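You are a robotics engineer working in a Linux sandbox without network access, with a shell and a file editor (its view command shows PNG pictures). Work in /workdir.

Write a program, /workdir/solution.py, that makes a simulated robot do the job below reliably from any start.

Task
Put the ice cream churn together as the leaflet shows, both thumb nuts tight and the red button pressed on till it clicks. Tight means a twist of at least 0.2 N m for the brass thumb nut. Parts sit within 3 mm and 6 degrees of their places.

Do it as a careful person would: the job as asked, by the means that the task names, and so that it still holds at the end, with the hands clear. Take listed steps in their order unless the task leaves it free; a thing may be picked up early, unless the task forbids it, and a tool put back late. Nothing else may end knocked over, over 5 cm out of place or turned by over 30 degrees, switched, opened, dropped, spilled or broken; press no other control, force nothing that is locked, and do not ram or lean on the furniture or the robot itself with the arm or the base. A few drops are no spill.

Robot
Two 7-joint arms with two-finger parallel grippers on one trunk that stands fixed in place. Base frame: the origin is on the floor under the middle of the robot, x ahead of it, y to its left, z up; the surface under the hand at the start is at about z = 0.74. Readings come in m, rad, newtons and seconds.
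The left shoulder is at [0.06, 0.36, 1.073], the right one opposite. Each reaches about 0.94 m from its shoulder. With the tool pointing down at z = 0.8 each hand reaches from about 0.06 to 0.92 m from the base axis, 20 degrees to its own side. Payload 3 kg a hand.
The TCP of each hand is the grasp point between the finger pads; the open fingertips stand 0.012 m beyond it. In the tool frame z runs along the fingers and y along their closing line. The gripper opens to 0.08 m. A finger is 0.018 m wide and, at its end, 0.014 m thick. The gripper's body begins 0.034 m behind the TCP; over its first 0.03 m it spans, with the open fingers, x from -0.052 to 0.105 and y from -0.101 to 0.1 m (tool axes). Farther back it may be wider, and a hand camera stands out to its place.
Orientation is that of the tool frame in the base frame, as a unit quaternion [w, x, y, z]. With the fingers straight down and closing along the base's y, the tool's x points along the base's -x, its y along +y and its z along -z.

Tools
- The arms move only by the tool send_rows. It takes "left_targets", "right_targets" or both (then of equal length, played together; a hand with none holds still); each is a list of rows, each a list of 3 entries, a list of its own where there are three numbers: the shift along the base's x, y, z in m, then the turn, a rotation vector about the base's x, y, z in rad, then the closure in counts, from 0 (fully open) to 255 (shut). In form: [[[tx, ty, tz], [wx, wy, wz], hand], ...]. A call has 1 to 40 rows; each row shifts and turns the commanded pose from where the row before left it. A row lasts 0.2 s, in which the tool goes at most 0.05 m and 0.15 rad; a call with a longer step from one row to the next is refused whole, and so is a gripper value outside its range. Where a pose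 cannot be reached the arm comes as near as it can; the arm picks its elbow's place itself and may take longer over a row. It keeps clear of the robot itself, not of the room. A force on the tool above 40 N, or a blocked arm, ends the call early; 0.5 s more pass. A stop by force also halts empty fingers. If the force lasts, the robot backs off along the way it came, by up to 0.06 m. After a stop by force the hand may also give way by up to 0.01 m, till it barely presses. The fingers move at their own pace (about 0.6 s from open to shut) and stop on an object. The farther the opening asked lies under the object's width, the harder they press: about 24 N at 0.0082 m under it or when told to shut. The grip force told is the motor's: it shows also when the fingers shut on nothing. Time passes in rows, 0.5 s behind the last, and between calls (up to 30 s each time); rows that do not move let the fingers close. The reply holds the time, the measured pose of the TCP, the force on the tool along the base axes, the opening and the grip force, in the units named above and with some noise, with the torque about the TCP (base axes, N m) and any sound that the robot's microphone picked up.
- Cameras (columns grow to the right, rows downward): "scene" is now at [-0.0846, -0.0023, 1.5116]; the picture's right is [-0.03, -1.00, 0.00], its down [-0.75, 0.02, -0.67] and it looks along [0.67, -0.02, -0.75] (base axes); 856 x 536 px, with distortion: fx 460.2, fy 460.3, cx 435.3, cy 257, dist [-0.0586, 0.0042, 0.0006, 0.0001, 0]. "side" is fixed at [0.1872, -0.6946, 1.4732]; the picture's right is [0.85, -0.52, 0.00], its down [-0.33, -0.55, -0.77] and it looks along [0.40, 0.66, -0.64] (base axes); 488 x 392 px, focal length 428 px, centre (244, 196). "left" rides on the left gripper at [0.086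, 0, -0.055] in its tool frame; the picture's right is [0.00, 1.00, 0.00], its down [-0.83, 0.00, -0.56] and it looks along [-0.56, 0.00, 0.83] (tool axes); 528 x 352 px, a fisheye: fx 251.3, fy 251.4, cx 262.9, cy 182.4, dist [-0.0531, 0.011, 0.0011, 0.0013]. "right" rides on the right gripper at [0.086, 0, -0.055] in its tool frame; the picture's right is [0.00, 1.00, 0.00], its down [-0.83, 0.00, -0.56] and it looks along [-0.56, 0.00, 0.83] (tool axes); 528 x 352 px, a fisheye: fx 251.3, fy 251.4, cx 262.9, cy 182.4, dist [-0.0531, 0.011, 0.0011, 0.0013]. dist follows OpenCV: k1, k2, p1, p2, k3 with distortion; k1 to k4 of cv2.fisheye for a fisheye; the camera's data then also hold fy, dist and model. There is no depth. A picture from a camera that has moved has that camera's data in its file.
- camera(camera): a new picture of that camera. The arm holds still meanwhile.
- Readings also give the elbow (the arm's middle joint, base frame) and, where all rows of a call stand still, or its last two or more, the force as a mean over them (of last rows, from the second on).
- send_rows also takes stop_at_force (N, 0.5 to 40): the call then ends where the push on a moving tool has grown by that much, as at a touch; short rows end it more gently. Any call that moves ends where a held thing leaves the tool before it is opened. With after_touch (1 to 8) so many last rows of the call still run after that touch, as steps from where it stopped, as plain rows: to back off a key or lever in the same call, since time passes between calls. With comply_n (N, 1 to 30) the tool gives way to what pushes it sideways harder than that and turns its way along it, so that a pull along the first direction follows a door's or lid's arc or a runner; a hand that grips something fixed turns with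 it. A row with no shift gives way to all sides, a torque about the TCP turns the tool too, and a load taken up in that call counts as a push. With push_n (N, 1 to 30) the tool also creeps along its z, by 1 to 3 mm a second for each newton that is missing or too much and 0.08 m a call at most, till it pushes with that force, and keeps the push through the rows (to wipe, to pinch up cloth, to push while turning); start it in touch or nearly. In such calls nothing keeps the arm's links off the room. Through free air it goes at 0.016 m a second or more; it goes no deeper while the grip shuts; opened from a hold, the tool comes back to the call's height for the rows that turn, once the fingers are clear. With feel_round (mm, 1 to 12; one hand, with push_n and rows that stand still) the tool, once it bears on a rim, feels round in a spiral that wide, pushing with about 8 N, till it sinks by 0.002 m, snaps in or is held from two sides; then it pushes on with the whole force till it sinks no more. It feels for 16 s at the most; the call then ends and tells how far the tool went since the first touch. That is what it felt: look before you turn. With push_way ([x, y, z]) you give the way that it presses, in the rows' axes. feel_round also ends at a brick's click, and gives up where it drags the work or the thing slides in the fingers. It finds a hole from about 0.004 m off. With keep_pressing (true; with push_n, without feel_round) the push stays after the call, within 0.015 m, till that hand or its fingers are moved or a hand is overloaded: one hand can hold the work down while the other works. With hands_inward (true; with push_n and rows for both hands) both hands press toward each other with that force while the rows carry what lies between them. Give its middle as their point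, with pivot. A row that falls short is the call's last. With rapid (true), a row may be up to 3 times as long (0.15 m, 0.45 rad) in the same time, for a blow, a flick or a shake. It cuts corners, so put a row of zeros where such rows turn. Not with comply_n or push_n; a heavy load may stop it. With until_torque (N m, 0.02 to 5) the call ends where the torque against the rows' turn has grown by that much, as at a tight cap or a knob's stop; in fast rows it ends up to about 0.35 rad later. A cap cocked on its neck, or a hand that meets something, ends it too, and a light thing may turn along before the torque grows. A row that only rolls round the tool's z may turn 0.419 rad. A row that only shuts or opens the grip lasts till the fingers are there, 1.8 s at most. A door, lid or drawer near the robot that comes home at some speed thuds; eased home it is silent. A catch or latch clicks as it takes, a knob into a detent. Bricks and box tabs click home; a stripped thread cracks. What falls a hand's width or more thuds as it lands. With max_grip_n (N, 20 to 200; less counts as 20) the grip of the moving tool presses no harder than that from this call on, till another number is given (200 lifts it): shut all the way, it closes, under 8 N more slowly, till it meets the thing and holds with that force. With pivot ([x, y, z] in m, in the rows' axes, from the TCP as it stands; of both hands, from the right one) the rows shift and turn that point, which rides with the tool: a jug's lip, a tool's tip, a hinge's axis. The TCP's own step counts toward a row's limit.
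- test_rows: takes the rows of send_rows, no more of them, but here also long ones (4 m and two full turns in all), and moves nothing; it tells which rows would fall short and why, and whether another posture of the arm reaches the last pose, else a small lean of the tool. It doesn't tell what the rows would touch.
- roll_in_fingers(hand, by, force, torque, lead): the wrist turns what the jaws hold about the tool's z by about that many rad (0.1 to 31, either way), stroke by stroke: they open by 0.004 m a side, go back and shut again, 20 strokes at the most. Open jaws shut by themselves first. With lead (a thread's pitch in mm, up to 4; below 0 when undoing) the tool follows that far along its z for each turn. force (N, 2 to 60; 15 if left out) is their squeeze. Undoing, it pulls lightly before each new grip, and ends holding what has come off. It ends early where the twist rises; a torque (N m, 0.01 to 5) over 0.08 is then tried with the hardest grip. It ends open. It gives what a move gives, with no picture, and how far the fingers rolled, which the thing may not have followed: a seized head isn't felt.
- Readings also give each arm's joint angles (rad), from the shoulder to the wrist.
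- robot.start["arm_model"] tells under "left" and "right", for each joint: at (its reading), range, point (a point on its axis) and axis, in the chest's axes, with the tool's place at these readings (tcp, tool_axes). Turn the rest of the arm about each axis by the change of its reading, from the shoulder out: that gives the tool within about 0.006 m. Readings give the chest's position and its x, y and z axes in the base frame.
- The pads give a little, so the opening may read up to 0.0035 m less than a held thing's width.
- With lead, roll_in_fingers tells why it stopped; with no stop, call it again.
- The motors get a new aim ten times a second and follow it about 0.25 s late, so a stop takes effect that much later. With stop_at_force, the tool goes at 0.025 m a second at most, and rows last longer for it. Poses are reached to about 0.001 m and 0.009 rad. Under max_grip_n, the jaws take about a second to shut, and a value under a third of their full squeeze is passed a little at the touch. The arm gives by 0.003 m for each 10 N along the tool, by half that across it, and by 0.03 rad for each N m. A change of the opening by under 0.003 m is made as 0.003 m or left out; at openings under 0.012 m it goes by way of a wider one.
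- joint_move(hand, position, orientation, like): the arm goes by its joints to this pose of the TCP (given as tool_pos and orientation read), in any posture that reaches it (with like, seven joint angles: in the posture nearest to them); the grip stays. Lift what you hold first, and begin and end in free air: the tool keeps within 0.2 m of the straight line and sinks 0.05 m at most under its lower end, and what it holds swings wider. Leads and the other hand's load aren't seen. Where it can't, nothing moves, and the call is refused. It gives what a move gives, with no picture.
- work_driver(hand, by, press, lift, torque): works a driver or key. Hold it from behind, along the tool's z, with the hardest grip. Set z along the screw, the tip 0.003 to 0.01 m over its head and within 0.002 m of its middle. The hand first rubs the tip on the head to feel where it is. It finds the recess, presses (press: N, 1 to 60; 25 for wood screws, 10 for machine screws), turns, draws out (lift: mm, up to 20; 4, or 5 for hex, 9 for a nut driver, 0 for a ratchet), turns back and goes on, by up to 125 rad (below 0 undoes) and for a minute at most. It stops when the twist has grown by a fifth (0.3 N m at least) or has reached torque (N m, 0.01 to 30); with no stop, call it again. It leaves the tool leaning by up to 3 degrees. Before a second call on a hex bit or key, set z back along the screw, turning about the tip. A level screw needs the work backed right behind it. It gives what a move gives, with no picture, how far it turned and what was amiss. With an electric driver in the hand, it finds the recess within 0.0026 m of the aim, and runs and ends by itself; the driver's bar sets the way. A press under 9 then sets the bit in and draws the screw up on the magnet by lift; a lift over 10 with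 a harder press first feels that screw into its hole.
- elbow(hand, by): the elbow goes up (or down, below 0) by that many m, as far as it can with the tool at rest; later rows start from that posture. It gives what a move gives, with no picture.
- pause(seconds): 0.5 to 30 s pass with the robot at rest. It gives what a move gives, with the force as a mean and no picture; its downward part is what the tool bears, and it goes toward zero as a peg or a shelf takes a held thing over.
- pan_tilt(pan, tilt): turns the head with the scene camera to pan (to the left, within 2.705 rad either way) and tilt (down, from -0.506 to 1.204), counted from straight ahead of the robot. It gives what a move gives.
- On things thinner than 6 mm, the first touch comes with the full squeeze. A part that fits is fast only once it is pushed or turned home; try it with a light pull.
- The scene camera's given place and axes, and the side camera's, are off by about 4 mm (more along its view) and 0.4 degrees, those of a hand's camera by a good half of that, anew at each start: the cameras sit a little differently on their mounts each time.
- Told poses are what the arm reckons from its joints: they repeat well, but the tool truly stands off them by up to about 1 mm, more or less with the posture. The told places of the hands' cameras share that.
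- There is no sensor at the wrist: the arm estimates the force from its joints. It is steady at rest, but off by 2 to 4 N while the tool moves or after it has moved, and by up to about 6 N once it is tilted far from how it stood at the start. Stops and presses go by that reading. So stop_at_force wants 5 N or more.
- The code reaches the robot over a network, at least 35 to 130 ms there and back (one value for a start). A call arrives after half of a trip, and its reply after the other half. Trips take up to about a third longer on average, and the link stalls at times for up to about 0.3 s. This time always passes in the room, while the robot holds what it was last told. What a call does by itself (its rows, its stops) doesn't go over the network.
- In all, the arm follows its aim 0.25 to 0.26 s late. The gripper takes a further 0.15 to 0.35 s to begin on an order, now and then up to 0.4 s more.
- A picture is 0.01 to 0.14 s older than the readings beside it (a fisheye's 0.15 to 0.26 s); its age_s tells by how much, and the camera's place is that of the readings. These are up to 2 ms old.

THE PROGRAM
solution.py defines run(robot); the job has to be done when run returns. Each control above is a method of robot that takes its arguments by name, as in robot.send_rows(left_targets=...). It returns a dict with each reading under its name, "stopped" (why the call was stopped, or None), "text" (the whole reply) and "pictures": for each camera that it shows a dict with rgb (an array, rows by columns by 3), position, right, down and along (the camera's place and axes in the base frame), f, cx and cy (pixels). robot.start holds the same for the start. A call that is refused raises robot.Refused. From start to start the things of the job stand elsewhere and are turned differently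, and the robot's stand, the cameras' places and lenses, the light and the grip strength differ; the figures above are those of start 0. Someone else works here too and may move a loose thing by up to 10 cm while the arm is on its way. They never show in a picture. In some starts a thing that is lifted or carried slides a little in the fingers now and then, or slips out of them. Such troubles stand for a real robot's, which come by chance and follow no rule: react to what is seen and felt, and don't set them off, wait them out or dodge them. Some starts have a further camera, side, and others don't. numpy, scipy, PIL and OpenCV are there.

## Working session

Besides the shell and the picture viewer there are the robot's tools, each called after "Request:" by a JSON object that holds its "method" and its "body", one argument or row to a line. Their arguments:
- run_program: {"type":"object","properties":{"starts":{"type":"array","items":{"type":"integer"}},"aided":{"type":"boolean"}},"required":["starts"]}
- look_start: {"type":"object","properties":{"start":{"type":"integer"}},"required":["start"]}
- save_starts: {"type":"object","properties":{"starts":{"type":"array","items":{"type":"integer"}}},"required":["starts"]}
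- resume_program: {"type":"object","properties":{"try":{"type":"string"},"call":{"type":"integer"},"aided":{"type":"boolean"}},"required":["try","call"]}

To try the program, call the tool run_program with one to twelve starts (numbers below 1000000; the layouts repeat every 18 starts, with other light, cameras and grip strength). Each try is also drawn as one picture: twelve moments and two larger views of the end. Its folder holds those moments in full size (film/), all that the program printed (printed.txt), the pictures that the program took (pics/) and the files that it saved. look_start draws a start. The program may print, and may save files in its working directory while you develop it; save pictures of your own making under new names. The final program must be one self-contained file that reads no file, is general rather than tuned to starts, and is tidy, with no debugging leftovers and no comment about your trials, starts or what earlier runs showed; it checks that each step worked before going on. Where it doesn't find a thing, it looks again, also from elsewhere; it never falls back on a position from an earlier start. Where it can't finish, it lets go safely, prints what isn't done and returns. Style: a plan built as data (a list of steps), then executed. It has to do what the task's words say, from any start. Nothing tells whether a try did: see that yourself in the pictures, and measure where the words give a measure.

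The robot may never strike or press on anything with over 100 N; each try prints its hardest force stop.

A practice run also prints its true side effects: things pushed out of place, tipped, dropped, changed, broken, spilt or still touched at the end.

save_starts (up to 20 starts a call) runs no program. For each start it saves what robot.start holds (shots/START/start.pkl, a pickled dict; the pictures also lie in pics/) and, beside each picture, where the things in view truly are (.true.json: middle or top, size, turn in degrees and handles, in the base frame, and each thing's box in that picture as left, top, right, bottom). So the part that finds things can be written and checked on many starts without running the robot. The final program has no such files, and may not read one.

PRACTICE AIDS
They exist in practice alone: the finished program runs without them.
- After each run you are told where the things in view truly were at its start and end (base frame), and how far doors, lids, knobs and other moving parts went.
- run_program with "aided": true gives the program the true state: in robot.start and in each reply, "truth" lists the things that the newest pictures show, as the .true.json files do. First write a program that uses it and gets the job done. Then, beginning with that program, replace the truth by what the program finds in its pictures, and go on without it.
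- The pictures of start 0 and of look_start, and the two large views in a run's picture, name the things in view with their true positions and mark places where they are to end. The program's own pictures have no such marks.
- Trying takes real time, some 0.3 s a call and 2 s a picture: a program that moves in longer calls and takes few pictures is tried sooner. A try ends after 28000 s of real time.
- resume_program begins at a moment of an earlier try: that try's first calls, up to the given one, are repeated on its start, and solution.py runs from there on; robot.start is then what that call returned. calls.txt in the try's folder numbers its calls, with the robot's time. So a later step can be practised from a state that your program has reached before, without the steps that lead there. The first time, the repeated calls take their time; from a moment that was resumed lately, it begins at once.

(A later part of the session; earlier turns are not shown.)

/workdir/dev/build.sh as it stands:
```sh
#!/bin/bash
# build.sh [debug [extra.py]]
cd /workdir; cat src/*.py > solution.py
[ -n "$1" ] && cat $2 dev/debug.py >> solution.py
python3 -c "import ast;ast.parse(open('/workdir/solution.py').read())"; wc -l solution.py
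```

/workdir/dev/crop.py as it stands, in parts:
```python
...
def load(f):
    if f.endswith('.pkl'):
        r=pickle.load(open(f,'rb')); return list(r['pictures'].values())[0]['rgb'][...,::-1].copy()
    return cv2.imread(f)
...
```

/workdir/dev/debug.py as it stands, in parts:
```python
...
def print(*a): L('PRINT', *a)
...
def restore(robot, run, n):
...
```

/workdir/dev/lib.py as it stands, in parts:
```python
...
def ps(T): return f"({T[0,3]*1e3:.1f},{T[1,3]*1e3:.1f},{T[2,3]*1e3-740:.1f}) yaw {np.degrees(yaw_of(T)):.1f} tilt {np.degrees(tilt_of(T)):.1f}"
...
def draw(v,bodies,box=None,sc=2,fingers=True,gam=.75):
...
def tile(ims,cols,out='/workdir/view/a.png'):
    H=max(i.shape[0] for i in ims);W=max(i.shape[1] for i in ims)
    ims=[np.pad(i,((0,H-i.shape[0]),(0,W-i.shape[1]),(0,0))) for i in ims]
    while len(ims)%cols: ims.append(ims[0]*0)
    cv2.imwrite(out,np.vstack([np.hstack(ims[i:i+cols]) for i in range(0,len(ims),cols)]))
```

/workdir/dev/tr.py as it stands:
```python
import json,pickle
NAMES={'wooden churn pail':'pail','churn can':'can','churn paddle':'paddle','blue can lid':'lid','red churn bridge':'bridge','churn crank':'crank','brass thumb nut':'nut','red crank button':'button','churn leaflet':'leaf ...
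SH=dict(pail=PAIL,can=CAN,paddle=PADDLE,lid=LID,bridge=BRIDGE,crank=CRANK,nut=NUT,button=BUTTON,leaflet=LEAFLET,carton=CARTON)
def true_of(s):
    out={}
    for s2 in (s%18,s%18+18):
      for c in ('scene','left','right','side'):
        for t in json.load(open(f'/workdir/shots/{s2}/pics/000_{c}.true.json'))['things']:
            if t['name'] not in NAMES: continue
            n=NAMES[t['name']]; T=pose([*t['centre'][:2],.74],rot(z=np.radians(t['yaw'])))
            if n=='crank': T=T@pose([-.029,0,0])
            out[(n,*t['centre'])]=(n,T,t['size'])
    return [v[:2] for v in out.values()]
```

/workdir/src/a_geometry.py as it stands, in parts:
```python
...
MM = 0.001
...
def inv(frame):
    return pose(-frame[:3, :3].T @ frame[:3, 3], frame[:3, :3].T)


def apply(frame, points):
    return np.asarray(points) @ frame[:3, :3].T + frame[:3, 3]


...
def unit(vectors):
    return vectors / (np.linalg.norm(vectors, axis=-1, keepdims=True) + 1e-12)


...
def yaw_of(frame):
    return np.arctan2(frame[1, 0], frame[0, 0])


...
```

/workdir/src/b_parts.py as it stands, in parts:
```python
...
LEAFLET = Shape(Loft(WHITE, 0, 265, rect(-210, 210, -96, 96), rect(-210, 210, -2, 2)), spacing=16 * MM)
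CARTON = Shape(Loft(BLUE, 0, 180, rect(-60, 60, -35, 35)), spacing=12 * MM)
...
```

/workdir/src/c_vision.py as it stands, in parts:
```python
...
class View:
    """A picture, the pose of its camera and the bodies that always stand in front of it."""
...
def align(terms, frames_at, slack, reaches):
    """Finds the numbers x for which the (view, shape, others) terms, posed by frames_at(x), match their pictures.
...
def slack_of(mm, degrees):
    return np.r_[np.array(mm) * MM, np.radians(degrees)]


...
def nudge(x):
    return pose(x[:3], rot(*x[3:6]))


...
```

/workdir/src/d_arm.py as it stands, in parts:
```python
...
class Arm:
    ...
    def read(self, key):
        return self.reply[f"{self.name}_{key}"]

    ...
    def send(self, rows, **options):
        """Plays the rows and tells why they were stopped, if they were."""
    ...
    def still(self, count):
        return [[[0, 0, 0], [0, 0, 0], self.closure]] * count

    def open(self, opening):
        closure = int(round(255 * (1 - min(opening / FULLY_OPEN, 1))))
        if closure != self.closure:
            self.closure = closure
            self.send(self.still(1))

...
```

```bash
cd /workdir; d=$(ls -d runs/* | tail -1); echo $d; grep -v "TRUE \(can\|lid\|padd\|bri\|cra\|but\)\|^#\|^left\|^chest" $d/log.txt | cut -c1-200 | tr -s ' '
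```

```text
runs/012_start1
 TRUE pail (544,105) z 0..150 yaw -74.0 tilt 0
 TRUE nut (518,195) z 134..150 yaw -170.0 tilt 0
 TRUE nut (773,-74) z 0..16 yaw -137.0 tilt 0
PRINT open [-0.06 -0.33 -0.22 -0.65 1.26 0.51] 0.0 30.3 30.0
PRINT shut [-0.07 -0.35 -0.23 -0.77 1.34 0.52] 0.01 30.0 30.0
 TRUE pail (544,104) z 0..150 yaw -74.0 tilt 0
 TRUE nut (517,194) z 134..150 yaw 79.0 tilt 0
PRINT 2rad [-0.05 -0.16 -0.17 -1.05 0.03 0.92] 0.01 -84.9 -84.6
 TRUE nut (517,194) z 134..150 yaw 73.0 tilt 0
PRINT k0 [ 0.22 -0.26 -0.2 -1.1 -2.28 1.03] 0.01 -91.5 -91.4
 TRUE nut (517,194) z 134..150 yaw 66.0 tilt 0
PRINT k1 [-0.14 -0.29 -0.23 -1.04 1.1 0.09] 0.01 -98.4 -98.3
 TRUE nut (517,194) z 134..150 yaw 59.0 tilt 0
PRINT k2 [ 0.15 -0.12 -0.23 0.83 0.14 1.35] 0.01 -104.9 -105.2
 TRUE nut (517,194) z 134..150 yaw 52.0 tilt 0
PRINT k3 [ 0.19 -0.36 -0.14 -0.19 -0.84 0.71] 0.01 -112.0 -112.1
 TRUE nut (517,194) z 134..150 yaw 45.0 tilt 0
PRINT k4 [ 0.29 -0.28 -0.2 -0.52 -0.91 0.82] 0.01 -118.8 -118.9
 TRUE nut (517,194) z 134..150 yaw 39.0 tilt 0
PRINT k5 [ 0.22 -0.45 -0.28 -1.62 0.08 -0.57] 0.01 -125.6 -125.8
 TRUE nut (517,194) z 134..150 yaw 32.0 tilt 0
PRINT k6 [ 0.18 -0.24 -0.2 -1.75 -0.88 -0.11] 0.0 -132.6 -132.7
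 TRUE nut (517,194) z 134..150 yaw 25.0 tilt 0
PRINT k7 [-0.04 -0.24 -0.18 -0.73 -0.41 -4.39] 0.01 -139.4 -139.6
 TRUE nut (517,194) z 134..150 yaw 18.0 tilt 0
PRINT k8 [-0.17 -0.23 -0.31 0.72 0.85 -0.54] 0.01 -146.2 -146.4
 TRUE nut (517,194) z 134..150 yaw 11.0 tilt 0
PRINT k9 [-0.28 -0.31 -0.16 -0.22 0.89 -1.27] 0.01 -153.2 -153.3
 TRUE nut (517,195) z 134..150 yaw 5.0 tilt 0
PRINT k10 [-0.09 -0.39 -0.23 -0.47 0.78 -2.26] 0.01 -159.7 -160.2
 TRUE nut (517,195) z 134..150 yaw -2.0 tilt 0
PRINT k11 [-0.02 -0.39 -0.28 -0.67 0.53 -1.46] 0.01 -167.0 -167.1
 TRUE nut (517,194) z 134..150 yaw -9.0 tilt 0
PRINT k12 [ 0.06 -0.29 -0.07 -0.74 -1.17 -1.06] 0.01 -173.6 -173.9
 TRUE nut (517,195) z 134..150 yaw -15.0 tilt 0
PRINT k13 [ 0.03 -0.4 0.07 0.11 0.09 -0.19] 0.01 179.5 179.2
 TRUE pail (543,104) z 0..150 yaw -74.0 tilt 0
 TRUE nut (517,195) z 134..150 yaw -21.0 tilt 0
PRINT k14 [ 0.11 -0.39 0.08 -0.6 -0.53 0.78] 0.02 173.1 172.3
 TRUE nut (518,194) z 134..150 yaw -23.0 tilt 0
PRINT k15 [ 0.12 -0.15 0.01 -0.7 0.27 -0.96] 0.02 165.8 165.4
PRINT open [ 0.1 -0.2 -0. -0.12 0.37 -0.52] 0.0 165.6 165.4
PRINT free [ 0.22 -0.07 -0.25 0.85 -2.41 -1.89] 0.0 158.6 158.6
PRINT clock: 612.8
right_tool_pos: [0.5163, 0.1951, 0.8864]
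right_orientation: [-0.009, 0.185, 0.983, 0.006]
right_force: [0.9, -2.5, -1.9]
right_mean force: [0.8, -2.44, -1.83]
right_torque: [0.23, -0.07, -0.24]
right_opening: 0.0402
right_grip_force: 0.1
right_joint angles: [0.859, 0.728, 0.024, 1.478, 0.007, 0.934, 1.246]
right_elbow: [0.2361, -0.1531, 1.2539]
head pan, tilt: [0.052, 0.799]
END cpu 0.826019318
```

```bash
cd /workdir && grep "^#" runs/012_start1/log.txt | tail -7 | cut -c1-150; cat > dev/x_nut.py <<'E'

def run(robot):
    job = restore(robot, '011_start1', 144)
    arm = job.arms[1]; arm.thing=None; arm.aim=arm.tool; arm.closure=125
    raw = robot.r
    def tq(tag):
        a=arm.read('torque')[2]
        T=[raw.test_rows(right_targets=arm.still(1))['right_torque'][2] for _ in range(8)]
        arm.open(.036); z=arm.read('torque')[2]; arm.open(0)
        print(tag,np.array([a]+T)-z, z, np.degrees(yaw_of(arm.tool)).round(1))
    arm.send([[[0,0,0],[0,0,.4],125]]*13)
    arm.open(0)
    arm.send([[[0,0,-.04*MM],[0,0,-.25],255]]*12); tq('3rad')
    for k in range(3):
        arm.send([[[0,0,0],[0,0,-.05],255]]*5); tq('k%d'%k)
    for k in range(3):
        arm.send([[[0,0,0],[0,0,-.1],255]]*2); tq('f%d'%k)
    for t in (.2,.3,.4,.5):
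        arm.send([[[0,0,0],[0,0,-.03],255]]*10, until_torque=t); tq('u%.1f'%t)
    # drag the pail by the nut, straight away from its middle, and weigh the pull
    d=unit((arm.tool-job.pail.frame)[:3,3]*(1,1,0))
    for sg in (1,-1,1):
        arm.send([[(sg*d*.003).tolist(),[0,0,0],255]]*4); f=np.array(arm.read('force')); arm.open(.036); print('drag',f-arm.read('force')); arm.open(0)
    arm.send([[[0,0,.002],[0,0,0],255]]*2); f=np.array(arm.read('force')); arm.open(.036); print('lift',f-arm.read('force'))
E
dev/build.sh debug dev/x_nut.py
```

```text
#159   {right: 3} t=530.3 (517.2,195.2,146.2) F[-0.3,1.1,-1.0] Tz-0.26 o=25.8 g=20.5 q7=0.8,0.7,0.1,1.5,-0.1,1.0,0.7 
#160   {right: 3} t=541.8 (516.8,195.1,146.2) F[-0.6,-1.2,-1.4] Tz-0.03 o=25.8 g=20.1 q7=0.8,0.7,0.1,1.5,-0.1,1.0,0.8 
#161   {right: 3} t=553.2 (516.9,195.1,146.2) F[0.5,0.2,-0.9] Tz0.16 o=25.8 g=19.9 q7=0.8,0.7,0.1,1.5,-0.1,0.9,0.9 
#162   {right: 3} t=564.7 (517.0,195.1,146.3) F[0.5,-0.5,1.1] Tz0.17 o=25.8 g=19.8 q7=0.8,0.7,0.1,1.5,-0.0,0.9,1.0 
#163   {right: 3} t=576.2 (516.8,194.9,146.4) F[-0.8,-1.0,-0.8] Tz0.09 o=26.4 g=20.0 q7=0.8,0.7,0.0,1.5,-0.0,0.9,1.1 
#164  open {right: 1} t=588.5 (516.8,194.8,146.4) F[-0.1,0.5,-0.4] Tz-0.01 o=40.2 g=0.2 q7=0.8,0.7,0.0,1.5,-0.0,0.9,1.1 
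#165   {right: 3} t=600.0 (516.2,195.1,146.4) F[0.6,-2.2,-1.8] Tz-0.24 o=40.2 g=0.1 q7=0.9,0.7,0.0,1.5,0.0,0.9,1.2 
1227 solution.py
```

Request:
{"method": "resume_program", "body": {
  "try": "011_start1",
  "call": 144,
  "aided": true
}}

```text
start 1: the program ran to its end; ended at 372 s after 4 calls; force stops 0; side effects: churn bridge is still touched; churn nut is still touched; picture: runs/013_start1/film.png
truly, at the start (base frame, m): wooden churn pail middle [0.545, 0.104, 0.815], turned -73.0 degrees; churn can middle [0.546, 0.323, 0.784], turned -118.0 degrees; churn paddle middle [0.667, 0.309, 0.821], turned 4.0 degrees; blue can lid middle [0.573, 0.503, 0.754], turned 24.0 degrees; red churn bridge middle [0.695, -0.324, 0.753], turned -87.0 degrees; churn crank middle [0.702, 0.057, 0.762], turned -70.0 degrees; brass thumb nut middle [0.572, -0.164, 0.748], turned -10.0 degrees; brass thumb nut middle [0.773, -0.074, 0.748], turned -137.0 degrees; red crank button middle [0.862, -0.163, 0.748], turned 38.0 degrees; churn leaflet middle [0.935, 0.2, 0.873], turned -92.0 degrees
truly, at the end (base frame, m): wooden churn pail middle [0.544, 0.104, 0.815], turned -74.0 degrees; churn can middle [0.544, 0.104, 0.796], turned -115.0 degrees; churn paddle middle [0.544, 0.104, 0.837], turned 16.0 degrees; blue can lid middle [0.543, 0.104, 0.847], turned 23.0 degrees; red churn bridge middle [0.545, 0.105, 0.879], turned -74.0 degrees; churn crank middle [0.702, 0.057, 0.762], turned -70.0 degrees; brass thumb nut middle [0.517, 0.194, 0.882], turned 18.0 degrees; brass thumb nut middle [0.773, -0.074, 0.748], turned -137.0 degrees; red crank button middle [0.862, -0.163, 0.748], turned 38.0 degrees; churn leaflet middle [0.935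, 0.2, 0.873], turned -92.0 degrees
```

```bash
cd /workdir; d=$(ls -d runs/* | tail -1); echo $d; grep -v "TRUE \(can\|lid\|padd\|bri\|cra\|but\)\|open {" $d/log.txt | sed 's/q7=[^ ]*//' | cut -c1-170 | tr -s ' '
```

```text
runs/013_start1
#145 {right: 13} t=367.7 (516.8,195.0,146.9) F[-0.6,0.9,1.0] Tz-0.16 o=40.8 g=0.0 
 TRUE pail (544,105) z 0..150 yaw -74.0 tilt 0
 TRUE nut (518,195) z 134..150 yaw -170.0 tilt 0
 TRUE nut (773,-74) z 0..16 yaw -137.0 tilt 0
#147 {right: 12} t=371.8 (516.7,195.3,146.2) F[-1.9,1.5,-0.1] Tz-0.35 o=25.8 g=20.6 
 TRUE pail (544,104) z 0..150 yaw -74.0 tilt 0
 TRUE nut (517,194) z 134..150 yaw 18.0 tilt 0
Traceback (most recent call last):
 File "solution.py", line 1225, in run
 try: _run(_R)
 ~~~~^^^^
 File "solution.py", line 1135, in run
 arm.send([[[0,0,-.04*MM],[0,0,-.25],255]]*12); tq('3rad')
 ~~^^^^^^^^
 File "solution.py", line 1130, in tq
 T=[raw.test_rows(right_targets=arm.still(1))['right_torque'][2] for _ in range(8)]
 ~~~~~~~~~~~~~~~~~~~~~~~~~~~~~~~~~~~~~~~~~^^^^^^^^^^^^^^^^
KeyError: 'right_torque'

END cpu 0.394929335
```

```bash
cd /workdir && sed -i 's/T=\[raw.test_rows.*/T=[]/; s/arm.send(\[\[\[0,0,0\],\[0,0,.4\],125\]\]\*13)/arm.send([[[0,0,.00015],[0,0,.4],125]]*13)/' dev/x_nut.py; dev/build.sh debug dev/x_nut.py
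```

```text
1227 solution.py
```

Request:
{"method": "resume_program", "body": {
  "try": "011_start1",
  "call": 144,
  "aided": true
}}

```text
start 1: the program ran to its end; ended at 429 s after 46 calls; force stops 0; side effects: none; picture: runs/014_start1/film.png
truly, at the start (base frame, m): wooden churn pail middle [0.545, 0.104, 0.815], turned -73.0 degrees; churn can middle [0.546, 0.323, 0.784], turned -118.0 degrees; churn paddle middle [0.667, 0.309, 0.821], turned 4.0 degrees; blue can lid middle [0.573, 0.503, 0.754], turned 24.0 degrees; red churn bridge middle [0.695, -0.324, 0.753], turned -87.0 degrees; churn crank middle [0.702, 0.057, 0.762], turned -70.0 degrees; brass thumb nut middle [0.572, -0.164, 0.748], turned -10.0 degrees; brass thumb nut middle [0.773, -0.074, 0.748], turned -137.0 degrees; red crank button middle [0.862, -0.163, 0.748], turned 38.0 degrees; churn leaflet middle [0.935, 0.2, 0.873], turned -92.0 degrees
truly, at the end (base frame, m): wooden churn pail middle [0.539, 0.114, 0.815], turned -75.0 degrees; churn can middle [0.539, 0.113, 0.796], turned -117.0 degrees; churn paddle middle [0.539, 0.113, 0.837], turned 15.0 degrees; blue can lid middle [0.539, 0.113, 0.847], turned 22.0 degrees; red churn bridge middle [0.54, 0.115, 0.879], turned -75.0 degrees; churn crank middle [0.702, 0.057, 0.762], turned -70.0 degrees; brass thumb nut middle [0.514, 0.205, 0.882], turned -23.0 degrees; brass thumb nut middle [0.773, -0.074, 0.748], turned -137.0 degrees; red crank button middle [0.862, -0.163, 0.748], turned 38.0 degrees; churn leaflet middle [0.935, 0.2, 0.873], turned -92.0 degrees
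```

```bash
cd /workdir; d=$(ls -d runs/* | tail -1); echo $d; grep -v "TRUE \(can\|lid\|padd\|bri\|cra\|but\)\|open {" $d/log.txt | sed 's/q7=[^ ]*//' | cut -c1-170 | tr -s ' '
```

```text
runs/014_start1
#145 {right: 13} t=367.7 (516.5,195.2,148.0) F[-0.8,1.1,1.0] Tz-0.17 o=40.8 g=0.0 
 TRUE pail (544,105) z 0..150 yaw -74.0 tilt 0
 TRUE nut (518,195) z 134..150 yaw -170.0 tilt 0
 TRUE nut (773,-74) z 0..16 yaw -137.0 tilt 0
#147 {right: 12} t=372.6 (516.6,195.3,147.0) F[-0.9,0.9,-2.5] Tz-0.3 o=25.8 g=20.6 
 TRUE pail (544,104) z 0..150 yaw -73.0 tilt 0
 TRUE nut (517,194) z 134..150 yaw 18.0 tilt 0
 TRUE pail (544,104) z 0..150 yaw -74.0 tilt 0
PRINT 3rad [0.01] -0.31 -118.9
#150 {right: 5} t=376.9 (516.6,195.1,147.6) F[-1.0,1.5,0.7] Tz-0.18 o=25.8 g=20.1 
 TRUE nut (517,194) z 134..150 yaw 4.0 tilt 0
PRINT k0 [0.03] -0.21 -133.0
#153 {right: 5} t=380.4 (516.6,195.0,147.6) F[-1.4,-0.9,0.5] Tz0.02 o=25.8 g=20.1 
 TRUE nut (517,194) z 134..150 yaw -11.0 tilt 0
PRINT k1 [0.2] -0.18 -147.7
#156 {right: 5} t=384.0 (516.8,194.9,147.4) F[-0.5,0.2,-0.3] Tz-0.15 o=26.4 g=20.1 
 TRUE nut (518,195) z 134..150 yaw -21.0 tilt 0
 TRUE nut (518,194) z 134..150 yaw -21.0 tilt 0
PRINT k2 [0.16] -0.31 -162.1
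#159 {right: 2} t=387.0 (516.3,194.9,147.3) F[0.3,0.7,1.0] Tz-0.15 o=26.6 g=19.8 
PRINT f0 [0.08] -0.23 -173.0
#162 {right: 2} t=390.0 (516.0,195.0,147.4) F[0.6,1.4,1.2] Tz-0.29 o=25.8 g=19.6 
PRINT f1 [0.02] -0.31 175.2
#165 {right: 2} t=393.1 (516.6,195.4,147.5) F[-0.3,-0.8,1.1] Tz-0.19 o=26.4 g=20.4 
 TRUE pail (544,104) z 0..150 yaw -75.0 tilt 0
 TRUE nut (519,195) z 134..150 yaw -22.0 tilt 0
PRINT f2 [0.12] -0.31 163.7
#168 {right: 10,until_torque: 0.2} t=396.3 (516.3,195.6,147.5) F[-1.2,0.6,1.1] Tz-0.37 o=26.4 g=19.7 stopped in row 3 (right hand): the torque grew by the amount asked
PRINT u0.2 [-0.06] -0.31 162.6
#171 {right: 10,until_torque: 0.3} t=401.5 (516.4,195.6,147.4) F[-1.1,-0.4,0.3] Tz-0.19 o=25.8 g=20.0 
 TRUE nut (519,194) z 134..150 yaw -22.0 tilt 0
PRINT u0.3 [-0.03] -0.16 145.3
#174 {right: 10,until_torque: 0.4} t=408.3 (517.0,196.2,147.5) F[-0.4,1.4,0.0] Tz-0.01 o=26.4 g=19.9 
 TRUE pail (544,103) z 0..150 yaw -75.0 tilt 0
 TRUE nut (519,194) z 134..150 yaw -23.0 tilt 0
 TRUE nut (519,193) z 134..150 yaw -23.0 tilt 0
PRINT u0.4 [0.15] -0.16 128.3
#177 {right: 10,until_torque: 0.5} t=413.1 (517.0,195.6,147.4) F[1.4,-1.0,1.0] Tz0.11 o=25.8 g=19.6 
 TRUE pail (543,103) z 0..150 yaw -75.0 tilt 0
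 TRUE nut (518,193) z 134..150 yaw -23.0 tilt 0
PRINT u0.5 [0.23] -0.12 111.0
#180 {right: 4} t=416.5 (513.6,205.7,147.4) F[1.6,-2.4,-1.3] Tz-0.15 o=25.8 g=19.8 
 TRUE pail (540,113) z 0..150 yaw -75.0 tilt 0
 TRUE nut (515,204) z 134..150 yaw -23.0 tilt 0
PRINT drag [ 2.3 -1.8 -0.5]
 TRUE pail (540,113) z 0..150 yaw -74.0 tilt 0
 TRUE nut (515,203) z 134..150 yaw -23.0 tilt 0
#183 {right: 4} t=420.1 (515.6,196.2,147.5) F[0.6,1.7,-0.2] Tz-0.22 o=25.8 g=20.4 
 TRUE pail (543,102) z 0..150 yaw -75.0 tilt 0
PRINT drag [0.4 1.7 0. ]
#186 {right: 4} t=423.5 (513.9,205.4,147.4) F[1.7,-3.8,1.7] Tz-0.07 o=25.8 g=20.1 
 TRUE pail (540,112) z 0..150 yaw -75.0 tilt 0
 TRUE nut (516,203) z 134..150 yaw -24.0 tilt 0
PRINT drag [ 1.3 -4.5 0.3]
#189 {right: 2} t=427.2 (512.8,206.3,148.1) F[1.6,-0.3,-7.5] Tz-0.07 o=25.8 g=20.3 
 TRUE pail (539,113) z 0..151 yaw -75.0 tilt 0
 TRUE nut (514,204) z 135..151 yaw -23.0 tilt 0
 TRUE pail (539,114) z 0..150 yaw -75.0 tilt 0
 TRUE nut (514,205) z 134..150 yaw -23.0 tilt 0
PRINT lift [ 2.1 -0.3 -7.7]
END cpu 0.467694813
```

```bash
cd /workdir
for s in 3 14; do grep -B14 -A14 "slipped" runs/009_start$s/log.txt | grep -v "camera\|settle\|park\|refine" | sed 's/q7=[^ ]*//' | cut -c1-230 | tr -s ' '; echo; done; grep -B1 -A1 "left the tool" runs/004_start0/printed.txt | cut -c1-420 | grep -o "clock: [0-9.]*\|tool_pos: [^|]*\|stopped in row [0-9]*" | paste -sd' '
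```

```text
 detect paddle 0.4s 0.89 (691.5,454.8,-0.3) yaw 53.9 tilt 0.1; 0.89 (691.5,454.8,-0.3) yaw 53.9 tilt 0.1; 0.30 (681.9,463.3,-0.2) yaw 36.0 tilt 0.1
#38 do>take>open {left: 1} t=82.2 (696.3,462.5,184.4) F[-0.7,-0.7,0.6] Tz-0.12 o=34.2 g=0.1 
#39 do>take {left: 6} t=84.0 (693.2,454.4,148.2) F[-0.9,-2.9,-0.3] Tz-0.06 o=34.2 g=0.1 
#43 do>take>open {left: 1} t=87.6 (690.8,454.5,146.8) F[-0.1,-2.4,0.8] Tz0.02 o=7.7 g=22.9 
 TRUE paddle (691,455) z 0..163 yaw 54.0 tilt 0
 fit take paddle q=0.83 (691.1,454.8,0.7) yaw 54.0 tilt 0.5 d=[-0.1 -0.2 0.73] r=[ 0.35 -0.1 0.11]
#45 do>line_up>travel {left: 29} t=91.2 (690.5,243.7,203.8) F[0.4,-1.2,-0.7] Tz-0.24 o=0.0 g=17.5 stopped in row 14 (left hand): the held thing left the tool; the commanded pose is now the measured one
 TRUE paddle (679,251) z 0..163 yaw 74.0 tilt 0
PRINT paddle: the paddle slipped out of the fingers
#46 recover>rise {left: 4} t=92.5 (690.6,243.5,243.4) F[1.3,-1.3,-2.6] Tz-0.2 o=0.0 g=17.8 
 detect paddle 7.3s 0.45 (705.5,251.8,28.6) yaw 8.0 tilt 90.0; 0.35 (573.5,156.0,-0.0) yaw 2.7 tilt 0.0; 0.30 (838.5,250.1,28.6) yaw -48.7 tilt 90.0
#49 do>find>travel {left: 20} t=109.3 (740.4,269.0,309.5) F[1.3,-2.2,-1.7] Tz0.06 o=0.0 g=17.3 
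#50 find>travel>open {left: 1} t=110.7 (740.3,269.2,309.7) F[1.1,-2.2,-1.4] Tz0.04 o=80.0 g=0.1 
 detect paddle 13.1s 0.92 (678.7,250.5,-0.1) yaw 73.7 tilt 0.0; 0.92 (678.7,250.5,-0.1) yaw -16.3 tilt 0.0; 0.44 (889.2,-25.7,28.6) yaw 176.2 tilt 90.0
#52 test_rows do>first_reachable>can_follow {left: 5} every row is in reach
#53 do>take>travel {left: 10} t=126.6 (679.0,249.3,185.9) F[0.8,-2.0,0.4] Tz0.05 o=80.0 g=0.0 
#55 do>take>open {left: 1} t=128.2 (679.0,249.3,186.0) F[0.8,-2.1,0.5] Tz0.05 o=34.4 g=0.1 
#56 do>take {left: 6} t=130.0 (678.6,250.4,150.2) F[1.5,-1.6,-0.3] Tz-0.04 o=34.4 g=0.1 

 calib [ 1.13 -2.05 6.34] [0.01 0.03 0. ]
 detect bridge 1.5s 0.94 (833.9,-184.5,-1.2) yaw 6.0 tilt 0.1; 0.94 (833.9,-184.5,-1.2) yaw 6.0 tilt 0.1; 0.94 (833.9,-184.5,-1.2) yaw 6.0 tilt 0.1
#89 set_down>take>open {right: 1} t=156.5 (835.1,-175.1,65.3) F[-0.5,1.6,0.2] Tz0.0 o=69.9 g=0.1 
#90 bring_in_reach>set_down>take {right: 7} t=158.7 (831.2,-186.3,27.8) F[-1.4,1.6,0.5] Tz-0.05 o=69.9 g=0.0 
#94 set_down>take>open {right: 1} t=163.0 (832.9,-184.6,22.8) F[-0.3,1.5,-0.7] Tz0.0 o=41.8 g=26.3 
 fit take bridge q=0.87 (834.7,-185.2,-0.6) yaw 5.7 tilt 0.1 d=[ 0.4 -0.92 0.08] r=[-0.11 0. -0.34]
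#96 bring_in_reach>set_down>travel {right: 8} t=165.0 (747.5,-149.8,39.8) F[-0.2,0.9,-0.4] Tz-0.01 o=31.8 g=0.0 stopped in row 8 (right hand): the held thing left the tool; the commanded pose is now the measured one
 TRUE bridge (777,-158) z 0..26 yaw 4.0 tilt 0
PRINT bridge: the bridge slipped out of the fingers
#97 recover>rise {right: 4} t=166.4 (747.0,-149.8,79.8) F[0.1,0.3,-1.7] Tz-0.05 o=0.0 g=20.0 
 detect bridge 5.6s 0.97 (780.9,-148.8,0.0) yaw 4.5 tilt 0.0; 0.97 (780.9,-148.8,0.0) yaw 4.5 tilt 0.0; 0.82 (761.9,-145.3,25.6) yaw 4.3 tilt 180.0
#100 test_rows do>first_reachable>can_follow {right: 6} every row is in reach
#101 do>take>travel {right: 30} t=184.0 (770.4,-157.4,431.9) F[-1.9,1.8,0.3] Tz0.01 o=0.0 g=19.4 right hand out of reach, approached as far as the arm can: row 21 (row 21: the arm is stretched; short by 0.013 m and 0.035 rad)
PRINT bridge: the right arm did not get there (out of reach)
#102 test_rows do>first_reachable>can_follow {right: 5} every row is in reach
#103 do>take>travel {right: 20} t=185.5 (770.7,-155.9,431.2) F[0.8,1.5,-1.1] Tz-0.04 o=0.0 g=20.0 right hand out of reach, approached as far as the arm can: row 4 (row 4: the arm is stretched; short by 0.003 m and 0.0 rad)
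PRINT bridge: the right arm did not get there (out of reach)
#104 test_rows do>first_reachable>can_follow {right: 5} every row is in reach
#105 do>take>travel {right: 20} t=187.1 (771.2,-155.4,430.4) F[-0.4,0.4,0.8] Tz-0.06 o=0.0 g=20.2 right hand out of reach, approached as far as the arm can: row 4 (row 4: the arm is stretched; short by 0.003 m and 0.0 rad)
PRINT bridge: the right arm did not get there (out of reach)
END cpu 21.65147048

clock: 57.8 tool_pos: [0.5558, -0.3647, 0.8313]  stopped in row 5 stopped in row 5
```

```bash
cd /workdir && cat > /tmp/t.py <<'E'
exec(open('/workdir/dev/lib.py').read()); exec(open('/workdir/dev/tr.py').read())
ims=[]
for s in (2,7,11,14):
    v=View(pickle.load(open(f'runs/009_start{s}/v004.pk','rb'))); B=[(SH[n],T) for n,T in true_of(s)]
    # fix the camera on the parts
    terms=[(v,a,[b for b in B if b[1] is not T]) for a,T in B if a not in (LEAFLET,CARTON)]; Ts=[T for a,T in B if a not in (LEAFLET,CARTON)]
    x,q=align(terms,lambda x:[v.told@inv(nudge(x))@inv(v.told)@T for T in Ts],slack_of((4,4,8),(.4,.4,.4)),(10,8,6,4,2,1.5)); v.frame=v.told@nudge(x); print(x*1e3,q)
    ims.append(draw(v,B,(190,40,590,280),2,gam=1))
tile(ims,2)
for s in (2,7): print([(t['name'],t['size']) for t in json.load(open(f'shots/{s}/pics/000_side.true.json'))['things'] if 'lea' in t['name'] or 'cart' in t['name']])
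for s in range(18):
    B=true_of(s); P=dict(B); Lf=P.get('leaflet'); C=P.get('carton')
    print(s,ps(P['pail']), Lf is not None and (ps(Lf), min((round(np.linalg.norm(apply(Lf,LEAFLET.cloud)[:,:2]-T[:2,3],axis=1).min()*1e3),n) for n,T in B if n not in('leaflet','carton'))), C is not None and (ps(C),min((round(np.linalg.norm(C[:2,3]-T[:2,3])*1e3),n) for n,T in B if n not in('leaflet','carton'))))
E
python3 /tmp/t.py | sed 's/,0.0)//g; s/tilt 0.0//g; s/\.0//g'
```

```text
[-0.52  0.77  71 -1.36  9.95  2.57] 0.8673740053050398
[ 59  3.37  1.4   2.9  -7.22 -1.76] 0.8441558441558441
[ 2.44  4.64  1.25 -53 -0.96 -0.63] 0.8485540334855404
[ 5.86  3.   -2.95  05  2.97 -1.73] 0.7856525496974935
[('churn leaflet', [0.42, 0.193, 0.265])]
[]
0 (604,-9 yaw -93  ('(901,127 yaw -86 ', (73, 'nut')) False
1 (545,104 yaw -73  ('(935,199 yaw -92 ', (89, 'nut')) False
2 (566,86 yaw -94  ('(854,147 yaw -93 ', (98, 'paddle')) False
3 (690,100 yaw -90  False False
4 (767,234 yaw -100  False False
5 (730,-133 yaw 166  False False
6 (665,133 yaw 90  False False
7 (589,35 yaw -173  False False
8 (710,98 yaw 88  ('(944,88 yaw -88 ', (105, 'paddle')) False
9 (617,68 yaw -63  ('(884,150 yaw -81 ', (154, 'lid')) False
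10 (661,165 yaw -101  False False
11 (526,60 yaw -88  ('(852,97 yaw -85 ', (111, 'nut')) False
12 (771,-2 yaw 101  False False
13 (781,-39 yaw -168  False False
14 (677,108 yaw 6  ('(940,152 yaw -98 ', (53, 'nut')) False
15 (675,80 yaw -145  ('(944,99 yaw -85 ', (83, 'paddle')) False
16 (740,150 yaw -90  False False
17 (524,123 yaw 0  False False
```

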